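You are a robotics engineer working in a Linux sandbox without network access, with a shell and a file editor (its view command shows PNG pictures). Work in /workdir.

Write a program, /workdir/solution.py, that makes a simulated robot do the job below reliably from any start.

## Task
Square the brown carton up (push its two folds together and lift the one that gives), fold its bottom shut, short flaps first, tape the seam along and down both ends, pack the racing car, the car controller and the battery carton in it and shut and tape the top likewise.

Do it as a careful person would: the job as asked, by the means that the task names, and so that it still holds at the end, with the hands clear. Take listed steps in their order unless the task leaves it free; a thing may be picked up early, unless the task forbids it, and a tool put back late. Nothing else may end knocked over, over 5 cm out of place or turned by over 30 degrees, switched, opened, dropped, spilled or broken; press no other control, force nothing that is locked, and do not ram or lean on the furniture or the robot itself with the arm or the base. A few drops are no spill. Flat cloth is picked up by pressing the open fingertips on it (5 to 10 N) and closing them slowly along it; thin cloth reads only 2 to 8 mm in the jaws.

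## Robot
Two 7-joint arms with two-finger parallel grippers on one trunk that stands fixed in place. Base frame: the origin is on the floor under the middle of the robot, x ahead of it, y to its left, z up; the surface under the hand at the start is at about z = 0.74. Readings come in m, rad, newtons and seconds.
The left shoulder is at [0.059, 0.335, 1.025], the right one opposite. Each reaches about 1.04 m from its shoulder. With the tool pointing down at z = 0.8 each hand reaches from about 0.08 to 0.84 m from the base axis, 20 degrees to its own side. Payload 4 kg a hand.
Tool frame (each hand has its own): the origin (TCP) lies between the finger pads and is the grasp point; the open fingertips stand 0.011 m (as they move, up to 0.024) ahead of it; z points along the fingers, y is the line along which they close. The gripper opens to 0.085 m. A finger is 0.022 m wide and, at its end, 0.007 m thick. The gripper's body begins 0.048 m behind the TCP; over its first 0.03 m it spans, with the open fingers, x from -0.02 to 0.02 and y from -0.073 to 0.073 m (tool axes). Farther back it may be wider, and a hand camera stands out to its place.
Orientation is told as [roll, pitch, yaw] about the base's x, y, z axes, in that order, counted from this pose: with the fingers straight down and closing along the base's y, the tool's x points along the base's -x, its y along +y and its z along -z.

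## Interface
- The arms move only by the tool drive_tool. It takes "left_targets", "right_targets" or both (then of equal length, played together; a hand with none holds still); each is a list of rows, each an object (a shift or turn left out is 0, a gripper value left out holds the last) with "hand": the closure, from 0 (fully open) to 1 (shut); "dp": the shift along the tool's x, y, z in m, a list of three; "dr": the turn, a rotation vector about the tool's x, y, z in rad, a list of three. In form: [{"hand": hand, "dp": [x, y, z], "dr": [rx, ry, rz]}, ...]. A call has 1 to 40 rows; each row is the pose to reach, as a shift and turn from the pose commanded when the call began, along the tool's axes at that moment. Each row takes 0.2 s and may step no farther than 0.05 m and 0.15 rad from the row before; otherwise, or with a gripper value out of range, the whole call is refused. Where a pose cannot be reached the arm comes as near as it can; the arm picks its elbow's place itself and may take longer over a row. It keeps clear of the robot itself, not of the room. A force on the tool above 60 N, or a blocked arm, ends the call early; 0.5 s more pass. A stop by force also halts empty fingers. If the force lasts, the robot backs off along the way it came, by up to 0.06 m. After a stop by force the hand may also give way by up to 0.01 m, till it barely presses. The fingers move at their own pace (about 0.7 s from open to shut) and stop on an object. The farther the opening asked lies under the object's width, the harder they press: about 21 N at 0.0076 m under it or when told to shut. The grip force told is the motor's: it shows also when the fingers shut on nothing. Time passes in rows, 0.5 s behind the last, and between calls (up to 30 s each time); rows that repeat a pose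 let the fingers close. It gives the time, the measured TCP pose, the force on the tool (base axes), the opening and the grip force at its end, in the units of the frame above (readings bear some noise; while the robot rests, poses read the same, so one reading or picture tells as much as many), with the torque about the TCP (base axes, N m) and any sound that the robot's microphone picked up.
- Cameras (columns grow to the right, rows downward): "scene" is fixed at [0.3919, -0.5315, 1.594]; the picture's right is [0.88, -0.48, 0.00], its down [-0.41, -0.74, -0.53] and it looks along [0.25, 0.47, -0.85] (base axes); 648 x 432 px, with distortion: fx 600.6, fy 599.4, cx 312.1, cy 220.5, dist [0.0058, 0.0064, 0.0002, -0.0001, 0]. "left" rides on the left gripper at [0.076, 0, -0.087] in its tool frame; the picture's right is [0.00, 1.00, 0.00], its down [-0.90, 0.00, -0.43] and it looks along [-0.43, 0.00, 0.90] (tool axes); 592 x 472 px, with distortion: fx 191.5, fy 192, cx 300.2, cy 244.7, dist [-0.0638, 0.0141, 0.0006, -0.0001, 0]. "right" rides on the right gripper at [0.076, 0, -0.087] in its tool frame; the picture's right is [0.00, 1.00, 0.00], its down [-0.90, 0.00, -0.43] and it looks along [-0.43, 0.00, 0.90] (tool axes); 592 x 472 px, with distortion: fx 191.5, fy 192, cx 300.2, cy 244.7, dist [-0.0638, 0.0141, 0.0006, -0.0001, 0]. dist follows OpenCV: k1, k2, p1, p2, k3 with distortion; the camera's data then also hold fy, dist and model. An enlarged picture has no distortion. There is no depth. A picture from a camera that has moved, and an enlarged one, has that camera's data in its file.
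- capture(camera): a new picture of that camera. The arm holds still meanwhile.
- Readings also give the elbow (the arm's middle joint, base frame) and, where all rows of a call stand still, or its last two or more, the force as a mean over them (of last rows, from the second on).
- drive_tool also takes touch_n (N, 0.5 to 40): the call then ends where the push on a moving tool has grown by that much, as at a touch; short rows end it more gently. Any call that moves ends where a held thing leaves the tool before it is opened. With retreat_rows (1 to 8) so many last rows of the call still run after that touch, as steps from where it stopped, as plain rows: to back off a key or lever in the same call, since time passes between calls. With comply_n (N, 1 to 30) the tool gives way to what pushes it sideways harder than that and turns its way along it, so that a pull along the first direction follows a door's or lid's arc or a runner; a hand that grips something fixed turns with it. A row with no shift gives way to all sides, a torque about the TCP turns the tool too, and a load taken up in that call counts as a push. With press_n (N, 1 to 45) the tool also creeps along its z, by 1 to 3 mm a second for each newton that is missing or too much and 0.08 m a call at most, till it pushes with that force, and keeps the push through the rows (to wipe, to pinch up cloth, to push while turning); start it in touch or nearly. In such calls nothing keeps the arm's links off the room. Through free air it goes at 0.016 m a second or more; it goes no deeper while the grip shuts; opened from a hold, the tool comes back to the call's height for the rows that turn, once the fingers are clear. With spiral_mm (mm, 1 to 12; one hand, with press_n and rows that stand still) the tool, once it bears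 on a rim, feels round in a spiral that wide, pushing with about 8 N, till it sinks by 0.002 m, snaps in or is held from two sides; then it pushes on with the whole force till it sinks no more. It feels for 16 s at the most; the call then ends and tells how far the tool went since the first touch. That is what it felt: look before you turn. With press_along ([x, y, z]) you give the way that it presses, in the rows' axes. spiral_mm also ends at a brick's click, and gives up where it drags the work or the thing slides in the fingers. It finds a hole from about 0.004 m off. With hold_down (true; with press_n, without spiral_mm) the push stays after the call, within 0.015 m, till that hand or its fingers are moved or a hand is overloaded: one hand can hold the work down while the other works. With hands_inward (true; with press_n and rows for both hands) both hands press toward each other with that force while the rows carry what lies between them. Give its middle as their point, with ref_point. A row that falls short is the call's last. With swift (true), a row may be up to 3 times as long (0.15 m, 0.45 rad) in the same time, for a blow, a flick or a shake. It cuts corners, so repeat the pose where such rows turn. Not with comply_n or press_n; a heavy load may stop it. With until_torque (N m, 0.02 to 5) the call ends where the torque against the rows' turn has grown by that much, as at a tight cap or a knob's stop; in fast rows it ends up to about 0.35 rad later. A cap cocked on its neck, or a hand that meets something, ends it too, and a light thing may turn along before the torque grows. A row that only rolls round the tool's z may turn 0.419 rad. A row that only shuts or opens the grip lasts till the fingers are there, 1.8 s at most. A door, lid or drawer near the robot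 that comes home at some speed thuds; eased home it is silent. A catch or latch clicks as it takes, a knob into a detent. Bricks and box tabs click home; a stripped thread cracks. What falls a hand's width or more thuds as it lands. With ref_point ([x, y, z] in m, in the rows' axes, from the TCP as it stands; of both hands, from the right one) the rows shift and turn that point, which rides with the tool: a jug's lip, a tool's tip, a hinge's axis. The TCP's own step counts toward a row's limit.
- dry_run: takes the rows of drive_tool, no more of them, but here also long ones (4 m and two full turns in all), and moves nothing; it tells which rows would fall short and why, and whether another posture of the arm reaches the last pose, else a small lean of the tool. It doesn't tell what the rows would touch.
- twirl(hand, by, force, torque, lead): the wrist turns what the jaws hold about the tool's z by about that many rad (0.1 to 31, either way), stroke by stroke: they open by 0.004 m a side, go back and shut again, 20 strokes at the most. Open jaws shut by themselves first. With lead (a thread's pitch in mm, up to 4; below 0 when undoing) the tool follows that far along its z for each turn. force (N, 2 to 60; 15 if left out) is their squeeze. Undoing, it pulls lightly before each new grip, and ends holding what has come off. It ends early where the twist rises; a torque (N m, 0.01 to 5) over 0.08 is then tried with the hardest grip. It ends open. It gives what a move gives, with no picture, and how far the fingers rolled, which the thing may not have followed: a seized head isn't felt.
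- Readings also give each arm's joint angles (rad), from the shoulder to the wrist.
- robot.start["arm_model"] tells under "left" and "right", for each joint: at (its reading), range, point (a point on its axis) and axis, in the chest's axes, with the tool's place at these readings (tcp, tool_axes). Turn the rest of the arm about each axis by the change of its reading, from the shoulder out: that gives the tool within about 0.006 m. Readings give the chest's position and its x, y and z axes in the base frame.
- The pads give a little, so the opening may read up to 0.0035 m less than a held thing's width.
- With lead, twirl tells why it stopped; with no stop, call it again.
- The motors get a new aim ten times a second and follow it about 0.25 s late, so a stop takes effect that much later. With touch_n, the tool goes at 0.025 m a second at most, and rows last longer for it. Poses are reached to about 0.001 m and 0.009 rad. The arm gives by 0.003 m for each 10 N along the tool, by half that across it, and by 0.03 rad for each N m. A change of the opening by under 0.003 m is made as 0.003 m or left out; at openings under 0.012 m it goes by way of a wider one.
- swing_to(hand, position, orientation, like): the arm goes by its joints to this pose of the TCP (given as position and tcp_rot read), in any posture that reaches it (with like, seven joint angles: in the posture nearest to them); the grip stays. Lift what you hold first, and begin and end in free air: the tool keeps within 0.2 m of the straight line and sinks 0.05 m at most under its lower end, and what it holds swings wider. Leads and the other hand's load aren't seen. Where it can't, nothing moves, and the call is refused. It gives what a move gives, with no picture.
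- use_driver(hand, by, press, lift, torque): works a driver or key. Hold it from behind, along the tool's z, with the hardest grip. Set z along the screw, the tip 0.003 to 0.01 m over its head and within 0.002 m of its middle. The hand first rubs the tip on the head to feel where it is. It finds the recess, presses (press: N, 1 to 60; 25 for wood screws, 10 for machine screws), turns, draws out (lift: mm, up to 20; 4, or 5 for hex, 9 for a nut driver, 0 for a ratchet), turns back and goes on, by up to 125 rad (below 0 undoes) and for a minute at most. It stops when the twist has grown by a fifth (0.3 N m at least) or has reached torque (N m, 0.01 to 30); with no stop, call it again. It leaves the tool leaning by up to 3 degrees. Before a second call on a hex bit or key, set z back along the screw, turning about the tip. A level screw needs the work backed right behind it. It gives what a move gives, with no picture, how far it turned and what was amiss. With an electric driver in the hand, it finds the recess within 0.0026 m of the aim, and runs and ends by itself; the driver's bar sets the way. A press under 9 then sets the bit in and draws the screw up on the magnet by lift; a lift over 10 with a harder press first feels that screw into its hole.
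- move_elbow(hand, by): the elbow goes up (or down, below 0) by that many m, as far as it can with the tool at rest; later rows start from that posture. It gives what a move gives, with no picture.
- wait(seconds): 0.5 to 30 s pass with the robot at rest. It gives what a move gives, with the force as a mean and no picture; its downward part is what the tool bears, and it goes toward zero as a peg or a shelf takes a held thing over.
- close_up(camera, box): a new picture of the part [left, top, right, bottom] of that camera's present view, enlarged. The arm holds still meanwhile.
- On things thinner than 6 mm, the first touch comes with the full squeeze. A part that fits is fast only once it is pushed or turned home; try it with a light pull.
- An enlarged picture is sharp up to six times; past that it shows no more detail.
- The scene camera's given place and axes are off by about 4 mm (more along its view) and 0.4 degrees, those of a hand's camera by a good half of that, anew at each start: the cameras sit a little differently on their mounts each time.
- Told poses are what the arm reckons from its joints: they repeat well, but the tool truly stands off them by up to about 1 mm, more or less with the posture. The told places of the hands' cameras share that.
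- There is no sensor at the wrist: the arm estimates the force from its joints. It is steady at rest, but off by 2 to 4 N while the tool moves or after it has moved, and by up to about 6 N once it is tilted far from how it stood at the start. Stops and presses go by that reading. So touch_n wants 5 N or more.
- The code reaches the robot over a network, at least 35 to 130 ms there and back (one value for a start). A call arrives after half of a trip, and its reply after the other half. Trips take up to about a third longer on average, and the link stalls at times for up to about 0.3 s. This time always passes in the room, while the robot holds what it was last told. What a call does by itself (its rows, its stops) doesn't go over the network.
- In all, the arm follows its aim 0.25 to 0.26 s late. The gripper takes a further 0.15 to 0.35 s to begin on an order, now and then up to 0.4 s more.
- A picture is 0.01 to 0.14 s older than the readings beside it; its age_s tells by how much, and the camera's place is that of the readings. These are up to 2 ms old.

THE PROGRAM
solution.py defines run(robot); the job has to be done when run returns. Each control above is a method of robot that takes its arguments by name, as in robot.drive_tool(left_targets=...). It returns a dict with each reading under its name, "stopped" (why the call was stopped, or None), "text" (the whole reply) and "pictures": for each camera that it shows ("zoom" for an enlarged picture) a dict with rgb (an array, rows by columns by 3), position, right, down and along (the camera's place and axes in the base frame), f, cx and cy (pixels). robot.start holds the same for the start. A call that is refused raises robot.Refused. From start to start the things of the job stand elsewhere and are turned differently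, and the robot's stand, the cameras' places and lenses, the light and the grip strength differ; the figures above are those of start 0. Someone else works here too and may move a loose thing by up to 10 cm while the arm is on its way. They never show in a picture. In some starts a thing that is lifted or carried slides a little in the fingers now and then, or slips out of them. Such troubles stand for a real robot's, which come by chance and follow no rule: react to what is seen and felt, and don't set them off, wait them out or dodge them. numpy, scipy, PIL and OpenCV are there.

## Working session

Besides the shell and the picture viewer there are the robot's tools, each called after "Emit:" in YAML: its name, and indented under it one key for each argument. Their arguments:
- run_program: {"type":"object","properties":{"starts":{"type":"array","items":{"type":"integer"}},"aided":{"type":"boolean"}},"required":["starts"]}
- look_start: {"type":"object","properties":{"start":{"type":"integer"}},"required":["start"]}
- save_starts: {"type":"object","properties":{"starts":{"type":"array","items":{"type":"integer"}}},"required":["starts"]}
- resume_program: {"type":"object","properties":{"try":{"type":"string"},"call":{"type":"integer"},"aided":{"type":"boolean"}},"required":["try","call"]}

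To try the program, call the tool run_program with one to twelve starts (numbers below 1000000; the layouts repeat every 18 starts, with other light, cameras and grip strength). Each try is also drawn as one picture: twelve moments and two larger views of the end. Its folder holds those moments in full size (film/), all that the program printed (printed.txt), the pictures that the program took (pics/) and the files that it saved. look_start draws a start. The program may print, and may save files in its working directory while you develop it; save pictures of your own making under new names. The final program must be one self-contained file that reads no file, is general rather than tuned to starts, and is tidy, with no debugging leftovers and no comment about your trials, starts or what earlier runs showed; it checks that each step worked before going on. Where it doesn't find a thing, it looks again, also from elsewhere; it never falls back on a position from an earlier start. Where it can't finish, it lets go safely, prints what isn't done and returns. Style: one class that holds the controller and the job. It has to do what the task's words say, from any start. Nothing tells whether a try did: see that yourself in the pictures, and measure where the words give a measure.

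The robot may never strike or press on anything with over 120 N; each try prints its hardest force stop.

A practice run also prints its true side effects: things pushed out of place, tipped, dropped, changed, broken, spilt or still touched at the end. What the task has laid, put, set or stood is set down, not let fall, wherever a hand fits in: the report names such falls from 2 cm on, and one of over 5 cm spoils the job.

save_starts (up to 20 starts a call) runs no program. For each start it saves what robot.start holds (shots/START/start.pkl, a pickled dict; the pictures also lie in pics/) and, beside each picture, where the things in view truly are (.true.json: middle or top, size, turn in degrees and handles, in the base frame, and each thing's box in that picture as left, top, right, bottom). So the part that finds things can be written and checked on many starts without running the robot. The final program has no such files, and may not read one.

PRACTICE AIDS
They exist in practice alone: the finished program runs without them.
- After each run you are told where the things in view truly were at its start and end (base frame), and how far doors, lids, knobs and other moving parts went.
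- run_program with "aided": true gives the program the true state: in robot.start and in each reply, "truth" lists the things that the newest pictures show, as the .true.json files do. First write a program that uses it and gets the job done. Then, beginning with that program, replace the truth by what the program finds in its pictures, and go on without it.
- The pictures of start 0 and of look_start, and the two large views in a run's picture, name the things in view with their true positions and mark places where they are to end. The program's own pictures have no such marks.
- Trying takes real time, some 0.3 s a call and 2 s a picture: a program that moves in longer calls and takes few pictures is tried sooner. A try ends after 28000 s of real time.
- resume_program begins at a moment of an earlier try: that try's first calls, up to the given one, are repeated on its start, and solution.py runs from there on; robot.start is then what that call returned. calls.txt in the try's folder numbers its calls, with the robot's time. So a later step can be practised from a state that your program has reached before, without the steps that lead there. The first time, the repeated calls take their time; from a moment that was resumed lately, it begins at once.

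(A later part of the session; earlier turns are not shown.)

```bash
cd /workdir; cat src/a_head.py src/b_arms.py
```

```text
"""Make up a carton, pack it and tape it shut with a two-armed robot.

Lengths are in metres and angles in degrees. A pose is (position, axes). The carton's own
axes are s (along the seam, away from the robot), l (to the left of that) and z (up).
"""
import math
import re
from functools import partial
from itertools import permutations, product

import cv2
import numpy as np
from scipy.optimize import least_squares
from scipy.spatial.transform import Rotation

X, Y, Z = np.eye(3)
HANDS = ("left", "right")
TABLE = 0.74

# Gripper and arm
JAWS = 0.0853                   # full opening
FINGER = (0.011, 0.007)         # half width and thickness of a fingertip
WRIST = 0.3095                  # from the TCP back to the wrist
REACH = 0.70                    # from shoulder to wrist, with some to spare
ELBOW_ROOM = 0.36               # with the wrist nearer to the shoulder's axis, the arm turns over
HAND_ROOM = 0.22                # from one hand to the other
EASY_JOINTS = [0.0, 0.3, 0.0, 1.5, 0.0, 1.4, 0.0]
CAMERA = np.array([0.076, 0.0, -0.087])

# Carton, from crease to crease
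LONG, SHORT, DEEP, FLAP, BOARD = 0.24, 0.17, 0.101, 0.085, 0.0035
END = (LONG + BOARD) / 2                        # from its middle to the outside of an end wall
ON_FLAPS = TABLE + FLAP + DEEP / 2 + 0.0005     # height of the walls' middle, standing on open flaps
ON_BOTTOM = TABLE + DEEP / 2 + 0.002            # ... and on the taped bottom

# Its shapes on the way: the height of its top edges, and their length and width
SHAPES = {
    "flat": (TABLE + 0.009, (LONG + SHORT + 0.003, DEEP + 2 * FLAP)),
    "lying": (TABLE + SHORT + BOARD, (LONG + BOARD, DEEP + 2 * FLAP)),
    "standing": (ON_FLAPS + DEEP / 2 + FLAP - 0.002, (LONG + BOARD, SHORT + BOARD)),
    "bottom up": (ON_FLAPS + (DEEP + BOARD) / 2, (LONG + BOARD, SHORT + BOARD)),
    "on end": (TABLE + LONG + BOARD, (DEEP + FLAP + BOARD / 2, SHORT + BOARD)),
    "open": (ON_BOTTOM + DEEP / 2 + FLAP - 0.002, (LONG + BOARD, SHORT + BOARD)),
    "shut": (ON_BOTTOM + (DEEP + BOARD) / 2, (LONG + BOARD, SHORT + BOARD)),
}

# Where both arms can do the work: x, y and the heading of the carton's length
FLAT_PLACE = (0.47, -0.20, 90.0)
WORK_PLACE = (0.50, -0.14, 19.0)
PARKING = [(0.375, 0.49), (0.375, 0.40), (0.375, 0.31)]
GUN_STAND = (0.63, -0.53, 10.0)
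GUN_REFUGE = (0.56, -0.53, 35.0)
GUN_TIPPING = (0.54, -0.47, 0.0)

# The stretch of y in which each hand takes things, and the points that it looks at when it searches
SIDES = {"left": (-0.3, 0.8), "right": (-0.8, 0.1)}
LOOKOUTS = {
    "left": [(0.76, 0.08), (0.52, 0.08), (0.38, 0.40), (0.30, 0.05), (0.62, 0.35), (0.55, -0.22)],
    "right": [(0.60, -0.52), (0.42, -0.50), (0.76, -0.50), (0.72, -0.25), (0.70, 0.0), (0.36, -0.15)],
}

# Goods: length, width and height, how well their outline has to fit, and their place (s, l) in the carton
GOODS = {
    "racing car": dict(size=(0.122, 0.055, 0.036), fit=0.005, slot=(0.038, 0.004)),
    "car controller": dict(size=(0.104, 0.038, 0.032), fit=0.0035, slot=(-0.028, 0.010)),
    "battery carton": dict(size=(0.060, 0.032, 0.053), fit=0.003, slot=(-0.082, 0.0)),
}

# Tape gun, lying on its side plate: x from handle to head, z up, origin in its middle
GUN_GRIP = np.array([-0.040, -0.0175, -0.003])
GUN_HEEL = np.array([0.1415, -0.062, -0.029])
GUN_ROLLER = np.array([0.1415, -0.050, 0.0])
GUN_HUB = np.array([0.037, 0.0095, 0.024])
CIRCLE = [(math.cos(k / 10), math.sin(k / 10)) for k in range(63)]
HUB_BODY = GUN_HUB + [(0.0365 * a, 0.0365 * b, 0) for a, b in CIRCLE]
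HANDLE_BODY = np.array([(x, 0.011 * a - 0.0175, 0.0165 * b) for a, b in CIRCLE[::4] for x in (-0.150, -0.024)])
HANDLE_END = np.array([-0.152, -0.0175, 0.0])
GUN_HEIGHT, HANDLE_WIDTH = 0.029, 0.022
ROLLER_RADIUS = 0.012
GUN_HOLDS = {                   # by what it lies on: where to lift it from above, and its width there
    "plate": ((-0.040, -0.0175, 0.026), HANDLE_WIDTH),
    "hub": ((-0.058, -0.0175, 0.026), HANDLE_WIDTH),
    "edge": ((0.022, -0.0205, 0.075), 0.058),
}
GUN_SLANT = 16.0                # the pads hold more twist when they lie aslant on the handle


def sin(angle):
    return math.sin(math.radians(angle))


def cos(angle):
    return math.cos(math.radians(angle))


def wrap(angle, period=360.0):
    return (angle + period / 2) % period - period / 2


def unit(v):
    return np.asarray(v, float) / np.linalg.norm(v)


def heading(angle):
    return np.array([cos(angle), sin(angle), 0.0])


def bearing(v):
    return math.degrees(math.atan2(v[1], v[0]))


def spin(axis, angle):
    return Rotation.from_rotvec(np.asarray(axis, float) * math.radians(angle)).as_matrix()


def axes(z, x):
    """Tool axes with the fingers along z and the camera on the side of x."""
    z = unit(z)
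    x = unit(x - z * (x @ z))
    return np.column_stack([x, np.cross(z, x), z])


def leaning(toward, angle, camera):
    """Tool axes with the fingers down and the wrist leaning toward a level direction."""
    return axes(-cos(angle) * Z - sin(angle) * toward, camera)


def shifted(pose, by):
    return pose[0] + by, pose[1]


def good_body(size, boxy):
    """Corner points of a box, or of a rounded thing, with the given length, width and height."""
    corners = np.array(list(product((-0.5, 0.5), (-0.5, 0.5), (0, 1)))) * size
    return corners if boxy else np.vstack([corners * share for share in ((1, 0.6, 0.55), (0.85, 1, 0.6), (0.45, 0.6, 1))])


def gun_in_hand(slip):
    """The gun's origin and axes in the tool's frame, once its handle has slid and turned by slip."""
    turn = (np.diag([1.0, -1.0, -1.0]) @ spin(Y, GUN_SLANT + slip[2])).T
    return -turn @ (GUN_GRIP - [slip[0], 0, slip[1]]), turn


def tip_length(opening):
    """How far the fingertips stand ahead of the TCP."""
    return 0.0242 - 0.057 * (1 - math.sqrt(1 - ((opening / 2 - 0.0045) / 0.057) ** 2))


def fingertip(point, tool, push, opening=0.0, finger=0):
    """The pose in which a fingertip touches a point of a surface that it pushes along push.

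    With finger = +1 or -1 only the finger on that side of the tool's y axis counts.
    """
    side = np.clip(6 * push @ tool, -1, 1)
    if finger:
        across = finger * (opening + FINGER[1]) / 2 + side[1] * FINGER[1] / 2
    else:
        across = side[1] * (opening / 2 + FINGER[1])
    return point - tool @ np.array([side[0] * FINGER[0], across, tip_length(opening)]), tool


class Packer:
    """The controller of both arms and the job that they do."""

    def __init__(self, robot):
        self.robot = robot
        self.state = robot.start
        self.aim = {hand: self.pose(hand) for hand in HANDS}     # what the robot was last told
        self.goal = dict(self.aim)                               # what the job wants held
        self.sounds = []
        self.arms = {hand: self.arm_model(hand) for hand in HANDS}
        self.mounts = {hand: np.zeros(6) for hand in HANDS}      # each camera's shift and turn on its mount
        self.table_tints = {}
        self.loads = {}                                          # by hand: name and width of what it carries
        self.places = {}                                         # by name: where a thing was last seen or put
        self.leeway = 0.0                                        # on the fit of the goods, once a search has failed
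        self.trail = []                                          # the left hand's poses since it took a thing
        self.misses = 0                                          # failed grasps in a row
        self.parked = []
        self.flaps_bent = False                                  # folding has begun, but has not been finished
        self.turn_begun = False
        self.tape_laid = False                                   # a strip is laid, but not looked at yet
        self.gun_home = None
        self.gun_seat = None                                     # how the gun looked in the hand when taken
        self.gun_slip = np.zeros(3)

    # ------------------------------------------------------------------ readings and arm model

    def pose(self, hand):
        turn = Rotation.from_euler("xyz", self.state[hand + "_tcp_rot"]).as_matrix()
        return np.array(self.state[hand + "_position"]), turn @ np.diag([-1.0, 1.0, -1.0])

    def force(self, hand):
        return np.array(self.state[hand + "_wrist_force"])

    def moment(self, hand):
        return np.array(self.state[hand + "_moment"])

    def opening(self, hand):
        return self.state[hand + "_grip_width"]

    def joints(self, hand):
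        return np.array(self.state[hand + "_joint angles"])

    def arm_model(self, hand):
        model = self.state["arm_model"][hand]
        chest, turn = np.array(self.state["chest position"]), np.array(self.state["chest axes"]).T
        axis = np.array([turn @ unit(a) for a in model["axis"]])
        tool = Rotation.from_matrix(turn @ np.array(model["tool_axes"]).T).as_matrix()
        return dict(at=np.array(model["at"]), range=np.array(model["range"]), axis=axis, tool=tool,
                    point=np.array(model["point"]) @ turn.T + chest, tcp=turn @ model["tcp"] + chest)

    def forward(self, hand, joints):
        """The tool's pose, and a point on each joint's axis with its direction."""
        arm = self.arms[hand]
        turns = Rotation.from_rotvec(arm["axis"] * (joints - arm["at"])[:, None]).as_matrix()
        turn, shift, points, directions = np.eye(3), np.zeros(3), [], []
        for point, axis, own in zip(arm["point"], arm["axis"], turns):
            points.append(turn @ point + shift)
            directions.append(turn @ axis)
            shift = shift + turn @ (point - own @ point)
            turn = turn @ own
        return turn @ arm["tcp"] + shift, turn @ arm["tool"], np.array(points), np.array(directions)

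    def inverse(self, hand, pose, joints):
        """Joint angles near the given ones for a pose, and by how much they miss it."""
        low, high = (self.arms[hand]["range"] + [0.04, -0.04]).T
        for count in range(30):
            position, tool, points, directions = self.forward(hand, joints)
            pull = -0.3 * (count < 2) * np.eye(7)[2] * joints   # keeps the elbow up
            error = np.r_[pose[0] - position, 0.3 * Rotation.from_matrix(pose[1] @ tool.T).as_rotvec()]
            miss = np.linalg.norm(error)
            if miss < 3e-4:
                break
            jacobian = np.vstack([np.cross(directions, position - points).T, 0.3 * directions.T])
            for _ in range(2):
                damped = jacobian @ jacobian.T + (1e-4 + 0.02 * miss ** 2) * np.eye(6)
                change = pull + jacobian.T @ np.linalg.solve(damped, error - jacobian @ pull)
                jacobian[:, ((joints <= low) & (change < 0)) | ((joints >= high) & (change > 0))] = 0
            joints = np.clip(joints + change * 0.5 / max(0.5, np.abs(change).max()), low, high)
        return joints, miss

    def shortfall(self, hand, poses, joints=None):
        """The worst miss along a row of poses, and the joint angles at its end."""
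        joints, worst = self.joints(hand) if joints is None else joints, 0.0
        for pose in poses:
            joints, miss = self.inverse(hand, pose, joints)
            worst = max(worst, miss)
        return worst, joints

    def wrist(self, hand, pose):
        """The way from the shoulder to the wrist."""
        return pose[0] - WRIST * pose[1][:, 2] - self.arms[hand]["point"][1]

    def within_reach(self, hand, place, camera, least=0.0):
        """The pose place(tool axes) with the wrist leaning to or from its shoulder as far as the arm needs."""
        toward = unit((self.arms[hand]["point"][1] - place(axes(-Z, camera))[0]) * [1, 1, 0])
        for angle in sorted(range(-30, 46, 3), key=lambda angle: abs(angle - least)):
            pose = place(leaning(toward, angle, camera))
            wrist = self.wrist(hand, pose)
            if np.linalg.norm(wrist) < REACH and np.linalg.norm(wrist[:2]) > ELBOW_ROOM:
                break
        return pose

    def raised(self, hand, pose, by):
        """A pose higher up, with the wrist leaning to its shoulder if the arm needs that."""
        axis = unit(np.cross(Z, self.arms[hand]["point"][1] - pose[0]))
        for angle in range(0, 46, 3):
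            above = pose[0] + by * Z, spin(axis, angle) @ pose[1]
            if np.linalg.norm(self.wrist(hand, above)) < REACH + 0.02:
                break
        return above

    # ------------------------------------------------------------------ moving

    @staticmethod
    def between(start, end, share):
        turn = Rotation.from_matrix(start[1].T @ end[1]).as_rotvec()
        return start[0] + share * (end[0] - start[0]), start[1] @ Rotation.from_rotvec(share * turn).as_matrix()

    @staticmethod
    def rows_needed(start, end, step, turn=0.135):
        angle = Rotation.from_matrix(start[1].T @ end[1]).magnitude()
        return max(1, math.ceil(np.linalg.norm(end[0] - start[0]) / step), math.ceil(angle / turn))

    def move(self, left=None, right=None, step=0.04, jaws=None, squeezing=False, **options):
        """Drive through poses (one or a list for each hand) and return why it ended early, or None.

        jaws gives openings by hand. A hand without poses keeps its goal, and with it its push.
        The robot also reports a held thing gone when open fingers leave what they pressed on,
        so a loss is judged by the opening, unless the hands are squeezing something between them.
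        """
        paths = {hand: path if isinstance(path, list) else [self.goal[hand] if path is None else path]
                 for hand, path in zip(HANDS, (left, right))}
        ways = [{hand: path[min(i, len(path) - 1)] for hand, path in paths.items()}
                for i in range(max(map(len, paths.values())))]
        while ways:
            rows, last = [], self.aim
            for way in ways:
                count = max(self.rows_needed(last[hand], way[hand], step) for hand in HANDS)
                rows += [{hand: self.between(last[hand], way[hand], (k + 1) / count) for hand in HANDS}
                         for k in range(count)]
                last = way
            stop = self.drive(rows[:40], jaws or {}, options)
            done = 40
            for hand, (name, width) in list(self.loads.items()):
                if self.opening(hand) < 0.6 * width:
                    del self.loads[hand]
                    self.places[name] = (*self.pose(hand)[0][:2], 0)
                    stop = f"the {name} slipped out of the fingers"
            if stop:
                if squeezing or "held thing" not in stop:
                    self.goal = dict(self.aim)
                    return stop
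                done = min(int(re.search(r"row (\d+)", stop).group(1)), len(rows) - 1)
            ways = rows[done:]
        self.goal = dict(self.aim)
        self.trail.append(self.goal["left"])
        return None

    def drive(self, rows, jaws, options):
        targets = {}
        for hand in HANDS:
            position, tool = self.aim[hand]
            grip = {"hand": float(np.clip(1 - jaws[hand] / JAWS, 0, 1))} if hand in jaws else {}
            own = [dict(grip, dp=(tool.T @ (row[hand][0] - position)).round(6).tolist(),
                        dr=Rotation.from_matrix(tool.T @ row[hand][1]).as_rotvec().round(6).tolist())
                   for row in rows]
            if grip or any(any(row["dp"] + row["dr"]) for row in own):
                targets[hand + "_targets"] = own
        if not targets:
            return None
        self.state = self.robot.drive_tool(**targets, **options)
        lines = self.state["text"].split("\n")
        self.sounds += [line for line in lines if line.startswith("heard")]
        stop = self.state["stopped"] or next((line for line in lines if "out of reach" in line), None)
        self.aim = {hand: self.pose(hand) for hand in HANDS} if stop else rows[-1]
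        return stop

    def go(self, left=None, right=None, **options):
        """A move that has to get to its end."""
        stop = self.move(left, right, **options)
        if stop:
            raise RuntimeError("a move ended early: " + stop)

    def wait(self, seconds):
        self.state = self.robot.wait(seconds=seconds)

    def grip(self, hand, opening):
        self.go(jaws={hand: opening})

    def lift(self, hand, by, **options):
        self.go(**{hand: shifted(self.goal[hand], by * Z)}, **options)

    def lower(self, left=None, right=None, step=0.02):
        """Come down close beside something, and end at an unexpected touch."""
        self.go(left, right, step=step, touch_n=12)

    def squeeze(self, least):
        """Make sure that the carton pushes the hands apart."""
        across = unit(self.goal["left"][0] - self.goal["right"][0])
        self.note("squeeze")
        if (self.force("left") - self.force("right")) @ across < 2 * least:
            raise RuntimeError("the carton is not between the hands")

    def carry(self, *pairs, step=0.04, stiff=False):
        """Take what is squeezed between the hands through pairs of their poses.

        A stiff thing that has slid is squeezed anew. An open sleeve would be bent out of square by that.
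        """
        while stop := self.move(*map(list, zip(*pairs)), step=step, squeezing=True):
            if not stiff or "held thing" not in stop:
                raise RuntimeError("a move ended early: " + stop)
            pairs = pairs[np.argmin([self.rows_needed(self.goal["left"], left, 0.001, 0.01) for left, _ in pairs]):]
            self.go(*pairs[0], step=step)
            self.squeeze(9)

    @staticmethod
    def sweep(start, end, count=None, long_way=False):
        """Poses that swing the fingers the shortest way and roll about them the short or long way."""
        axis = np.cross(start[1][:, 2], end[1][:, 2])
        swing = math.degrees(math.atan2(np.linalg.norm(axis), start[1][:, 2] @ end[1][:, 2]))
        axis = axis / max(np.linalg.norm(axis), 1e-9)
        roll = bearing(((spin(axis, swing) @ start[1]).T @ end[1])[:, 0])
        roll -= math.copysign(360, roll) * long_way
        count = count or 1 + int(max(np.linalg.norm(end[0] - start[0]) / 0.039, math.hypot(swing, roll) / 7.5))
        return [(start[0] + share * (end[0] - start[0]), spin(axis, swing * share) @ start[1] @ spin(Z, roll * share))
                for share in np.arange(1, count + 1) / count]

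    def route(self, hand, end, start=None, joints=None):
        """Cost, roll direction and last joint angles of the better way to a pose."""
        start, choices = start or self.goal[hand], []
        for long_way in (False, True):
            count = len(self.sweep(start, end, None, long_way)) // 4 + 1
            miss, last = self.shortfall(hand, self.sweep(start, end, count, long_way), joints)
            choices.append((100 * max(miss - 0.001, 0) + max(abs(last[6]) - 2.7, 0) + 0.02 * long_way, long_way, last))
            if choices[0][0] < 0.02:
                break
        return min(choices, key=lambda choice: choice[0])

    def travel(self, left=None, right=None, **options):
        """Go through free air, rolling each wrist the way that its joint allows."""
        ends = {hand: end for hand, end in zip(HANDS, (left, right)) if end is not None}
        long_way = {hand: self.route(hand, end)[1] for hand, end in ends.items()}
        count = max(len(self.sweep(self.goal[hand], end, None, long_way[hand])) for hand, end in ends.items())
        return self.move(**{hand: self.sweep(self.goal[hand], end, count, long_way[hand])
                            for hand, end in ends.items()}, **options)

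    def reach(self, left=None, right=None, **options):
        """A travel that has to get to its end."""
        stop = self.travel(left, right, **options)
        if stop:
            raise RuntimeError("a move ended early: " + stop)

    def aside(self, hand):
        """The pose in which a hand waits clear of the work."""
        if hand == "left":
            return np.array([0.46, 0.24, 1.06]), axes(-Z, heading(330))
        return np.array([0.46, -0.48, 1.08]), axes(-Z, heading(0))

    def retire(self, *hands):
        """Take hands aside and bring their arms back to an easy posture."""
        self.reach(**{hand: self.aside(hand) for hand in hands})
        for hand in hands:
            if abs(self.joints(hand)[0]) > 1.5 or self.joints(hand)[5] < 0:
                self.unwind(hand)
            elif abs(self.joints(hand)[0]) > 0.9:
                self.raise_elbow(hand)

    def raise_elbow(self, hand):
        self.state = self.robot.move_elbow(hand=hand, by=0.1)

    def unwind(self, hand):
        """Swing back an arm whose shoulder or wrist has turned over, to a higher point if need be."""
        for rise in (0, 0.03, 0.06, 0.09):
            try:
                self.state = self.robot.swing_to(hand=hand, position=(self.pose(hand)[0] + rise * Z).tolist(),
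                                                 orientation=self.state[hand + "_tcp_rot"], like=EASY_JOINTS)
            except self.robot.Refused:
                continue
            self.aim[hand] = self.goal[hand] = self.pose(hand)
            return

    def withdraw(self, hand):
        self.lift(hand, max(1.03 - self.goal[hand][0][2], 0))
        self.retire(hand)

    def view(self, hand, point, distance, camera):
        """The pose from which a hand's camera sees a point straight along the fingers."""
        return self.within_reach(hand, lambda tool: (point - tool @ (CAMERA + distance * Z), tool), camera)
```

```bash
cd /workdir; cat src/g_job.py; cat src/x9.py src/x7.py; cat dev/rs.py; cat src/mk.sh src/final.py
```

```text
    # ------------------------------------------------------------------ the job

    def clear_goods(self):
        """Move the goods to the left, the nearest one first and farthest."""
        if not self.places:
            self.survey()
        waiting = {name: self.places[name] or self.find(name) for name in GOODS if name not in self.parked}
        for name in sorted(waiting, key=waiting.get):
            self.park(name, PARKING[len(self.parked)])
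            self.parked.append(name)
        self.retire("left")

    def open_carton(self):
        place = self.look_for_carton("flat", self.places.setdefault("carton", (0.53, -0.24, 45)), 90)
        if place is None:
            self.find_carton("lying")
            return
        for _ in range(4):
            if self.near(place, FLAT_PLACE, 0.025, 8, 360):
                break
            self.slide_flat(place)
            self.places["carton"] = FLAT_PLACE
            place = self.find_carton("flat", spread=50)
        else:
            raise RuntimeError("the flat carton does not slide")
        self.square_up(place)
        self.places["carton"] = (*(place[:2] + SHORT / 2 * heading(place[2])[:2]), place[2])
        self.find_carton("lying")

    def stand_carton(self):
        place = self.look_for_carton("lying", self.places["carton"])
        if place:
            self.stand_up(place)
            self.places["carton"] = (*WORK_PLACE[:2], place[2])
        self.retire(*HANDS)
        self.find_carton("standing")

    def bring_carton(self, height, shape):
        for _ in range(5):
            place = self.find_carton(shape)
            if self.near(place, WORK_PLACE, 0.01, 3):
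                return
            self.drag_by_flap(place, height)
            self.retire("left")
            self.places["carton"] = WORK_PLACE
        raise RuntimeError("the carton does not come to the work place")

    def fold(self, height, before, after):
        if not self.flaps_bent:
            self.bring_carton(height, before)
        self.flaps_bent = True
        self.fold_flaps(self.places["carton"], height)
        self.retire("right")
        self.find_carton(after, held=True)
        self.flaps_bent = False

    def tape(self, height, shape):
        top = height + (DEEP + BOARD) / 2
        astray = self.gun_home not in (None, self.places["tape gun"])
        if astray:
            self.withdraw("left")
            self.recover_gun()
        if not self.tape_laid:
            self.hold_flaps(self.places["carton"], height)
            seam = self.frame(self.find_carton(shape, held=True), top)
            self.take_gun()
            self.tape_far_wall(seam)
            self.tape_top(seam)
            self.tape_near_wall(seam)
            self.return_gun()
        elif astray:
            self.take_gun()
            self.return_gun()
        self.withdraw("left")
        self.tape_laid = False
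        if not self.is_taped(self.frame(self.find_carton(shape), top)):
            raise RuntimeError("the tape does not cover the seam and both ends")

    def turn(self):
        """Turn the carton over. One that has slipped may lie on its end, with its flaps away from the robot.

        Bottom up and open, it has the same outline: only the tape tells which it is.
        """
        place = self.look_for_carton("bottom up", self.places["carton"])
        if place is None:
            place = self.find_carton("on end")
            self.turn_over((*(place[:2] - FLAP / 2 * heading(place[2])[:2]), place[2]), TABLE + 0.16, 90)
        elif not self.turn_begun or self.is_taped(self.frame(place, SHAPES["bottom up"][0])):
            self.turn_begun = True
            self.turn_over(place, ON_FLAPS, 0)
        self.retire(*HANDS)
        self.find_carton("open")

    def fill(self):
        """Pack the goods one by one till all of them show in the carton."""
        for _ in range(len(GOODS) + 2):
            carton = self.find_carton("open")
            inside = self.goods_inside(carton)
            missing = [name for name in GOODS if name not in inside]
            if not missing:
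                return
            self.retire("right")
            if self.misses:
                self.park(missing[0], PARKING[self.parked.index(missing[0])])
            self.pack(missing[0], carton)
        raise RuntimeError("not all the goods show in the carton")

    def let_go(self, hands):
        """Set down what the hands carry and draw them back clear of the work."""
        for hand in hands:
            try:
                if hand == "right" and hand in self.loads:
                    self.take_gun_away()
                elif hand in self.loads:
                    self.put_back()
            except RuntimeError as trouble:
                print("While letting go:", trouble)
            if self.loads.pop(hand, None):
                self.move(**{hand: shifted(self.goal[hand], (TABLE - self.goal[hand][0][2]) * Z)}, step=0.01, touch_n=8)
        self.move(jaws={hand: min(self.opening(hand) + 0.02, JAWS) for hand in hands})
        self.move(**{hand: shifted(self.goal[hand], -0.03 * self.goal[hand][1][:, 2]) for hand in hands}, step=0.01)
        self.move(**{hand: self.raised(hand, self.goal[hand], max(1.08 - self.goal[hand][0][2], 0)) for hand in hands})
        try:
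            self.retire(*hands)
        except (RuntimeError, self.robot.Refused) as trouble:
            print("While drawing back:", trouble)

    def attempt(self, step, tries, hands=HANDS):
        """Do a step, letting go with some hands and beginning it anew where it goes wrong."""
        for _ in range(tries):
            try:
                step()
                return True
            except (RuntimeError, self.robot.Refused) as trouble:
                print("Trouble:", trouble)
                self.let_go(hands)
        return False

    def steps(self):
        return [
            ("clear the work place", self.clear_goods, 10),
            ("square the carton up", self.open_carton, 4),
            ("stand it on end", self.stand_carton, 3),
            ("fold its bottom", partial(self.fold, ON_FLAPS, "standing", "bottom up"), 3),
            ("tape its bottom", partial(self.tape, ON_FLAPS, "bottom up"), 6, ["right"]),
            ("turn it over", self.turn, 3),
            ("pack the goods", self.fill, 10),
            ("fold its top", partial(self.fold, ON_BOTTOM, "open", "shut"), 3),
            ("tape its top", partial(self.tape, ON_BOTTOM, "shut"), 6, ["right"]),
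        ]

    def do_job(self):
        steps = self.steps()
        while steps and self.attempt(*steps[0][1:]):
            del steps[0]
        self.let_go(HANDS)
        print("Not done: " + ", ".join(step[0] for step in steps) if steps else "The carton is packed and taped.")

_drive=Dev.drive; _skip=[4]
def _show(s,k):
    s.picture('scene'); T=s.T; A=lambda n:np.array(T['brown carton '+n]['centre']) if 'brown carton '+n in T else None
    out='k%d wall %s'%(k,[round(T[n]['now'],1) for n in T if 'wall' in n])
    for n in ('left wall','right wall','back wall'):
        if A(n) is not None: out+=' %s %s'%(n[0],(A(n)*1e3).round())
    t=T.get('brown carton back wall') or T.get('brown carton right wall')
    if t: out+=' axis %s'%(np.array(t['axis'])*100).round(1)
    s.say(out,'L',s.force('left'),'R',s.force('right'),(s.pose('left')[0]*1e3).round(),(s.pose('right')[0]*1e3).round())
def _drive2(s,rows,jaws,options):
    if _skip[0]:
        _skip[0]-=1; s.aim=rows[-1]; return None
    if len(rows)==19:
        _show(s,0)
        for k in range(0,19,4):
            stop=_drive(s,rows[k:k+4],jaws,options); _show(s,k+4)
            if stop: return stop
        return None
    return _drive(s,rows,jaws,options)
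Dev.drive=_drive2
def _do2(s):
    try: s.stand_up((0.4755145,-0.1183536,90.02309))
    except RuntimeError as e: print('E',e)
Dev.do_job=_do2

_drive=Dev.drive; _skip=[4]
def _drive2(s,rows,jaws,options):
    if _skip[0]:
        _skip[0]-=1; s.aim=rows[-1]; return None
    return _drive(s,rows,jaws,options)
Dev.drive=_drive2
_do=Dev.do_job
def _do2(s):
    try: s.stand_up((0.4755145,-0.1183536,90.02309))
    except RuntimeError as e: print('E',e); s.let_go(HANDS)
    s.places['carton']=(0.5,-0.14,90); s.retire(*HANDS); s.find_carton('standing')
Dev.do_job=_do2
# rs.py RUN T FIRST LAST ['extra SET items'] [xN 'extra line'] : dev build that resumes RUN at time T; prints the call number
import sys,pickle,glob,re,subprocess,numpy as np
d='/workdir/runs/'+sys.argv[1]; T=float(sys.argv[2]); L=pickle.load(open(d+'/log.pkl','rb'))
calls=[(int(l.split()[0]),float(l.split()[1])) for l in open(d+'/calls.txt') if l[0].isdigit()]
call=[c for c in calls if c[1]<=T+0.06][-1]
def lit(x):
    if isinstance(x,dict): return '{'+','.join('%r:%s'%(k,lit(v)) for k,v in x.items())+'}'
    if isinstance(x,np.ndarray): return 'np.array(%s)'%np.round(x.astype(float),5).tolist()
    if isinstance(x,(tuple,list)): return '('+''.join(lit(v)+',' for v in x)+')'
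    return repr(round(float(x),4)) if isinstance(x,(float,np.floating)) else repr(x)
fix=lambda p: p if p is None or len(p)<4 or not isinstance(p[3],(bool,np.bool_)) else (*p[:3],'hub' if p[3] else 'plate')
last={c:[e for e in L if e['cam']==c][-1] for c in('left','right')}
nxt=next((e for e in L if e['t']>T),L[-1]); places=dict(nxt['places']); places['tape gun']=fix(places.get('tape gun'))
home=next((fix(e['places']['tape gun']) for e in L if e['tag']=='inhand' and e['t']<=T),None)
parked=sorted([n for n in places if n not in('carton','tape gun') and places[n] and abs(places[n][0]-.375)<1e-6],key=lambda n:-places[n][1]) if int(sys.argv[3])==0 else None
if parked is None:
    P=next(e for e in L if 'carton' in e['places'])['places']; parked=sorted([n for n in P if n not in('carton','tape gun')],key=lambda n:-P[n][1])
S='dict(mounts=%s,table_tints=%s,places=%s,gun_home=%s,parked=%r,%s)'%(lit({c:last[c]['mount'] for c in last}),lit({c:last[c]['tint'] for c in last}),lit(places),lit(home),parked,sys.argv[5] if len(sys.argv)>5 else '')
if len(sys.argv)>6: subprocess.run(['/workdir/src/mkx.sh',sys.argv[6],'FIRST,LAST,SET=%s,%s,%s\n%s'%(sys.argv[3],sys.argv[4],S,sys.argv[7] if len(sys.argv)>7 else '')])
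else: subprocess.run(['/workdir/src/mk.sh',sys.argv[3],sys.argv[4],S])
print('call',call,lit(places),parked)
#!/bin/bash
# mk.sh FIRST LAST 'SET dict'  -> dev build
cd /workdir; cat src/[a-g]_*.py src/dev.py > solution.py; echo "FIRST,LAST,SET=${1:-0},${2:-99},${3:-dict()}" >> solution.py
#!/usr/bin/env python3
"""Build the final solution.py from the parts, without development notes."""
import glob, re, ast
text = "".join(open(f).read() for f in sorted(glob.glob('/workdir/src/[a-g]_*.py')))
drop = re.compile(r'^\s*(self\.note\(|self\.(misfit|score|support|scale|slit|taped)(, self\.\w+)* = )')
text = "".join(l for l in text.splitlines(True) if not drop.match(l))
text += '\n\ndef run(robot):\n    Packer(robot).do_job()\n'
ast.parse(text)
assert 'note(' not in text
open('/workdir/solution.py', 'w').write(text)
print(len(text.splitlines()), 'lines; longest', max(map(len, text.splitlines())))
```

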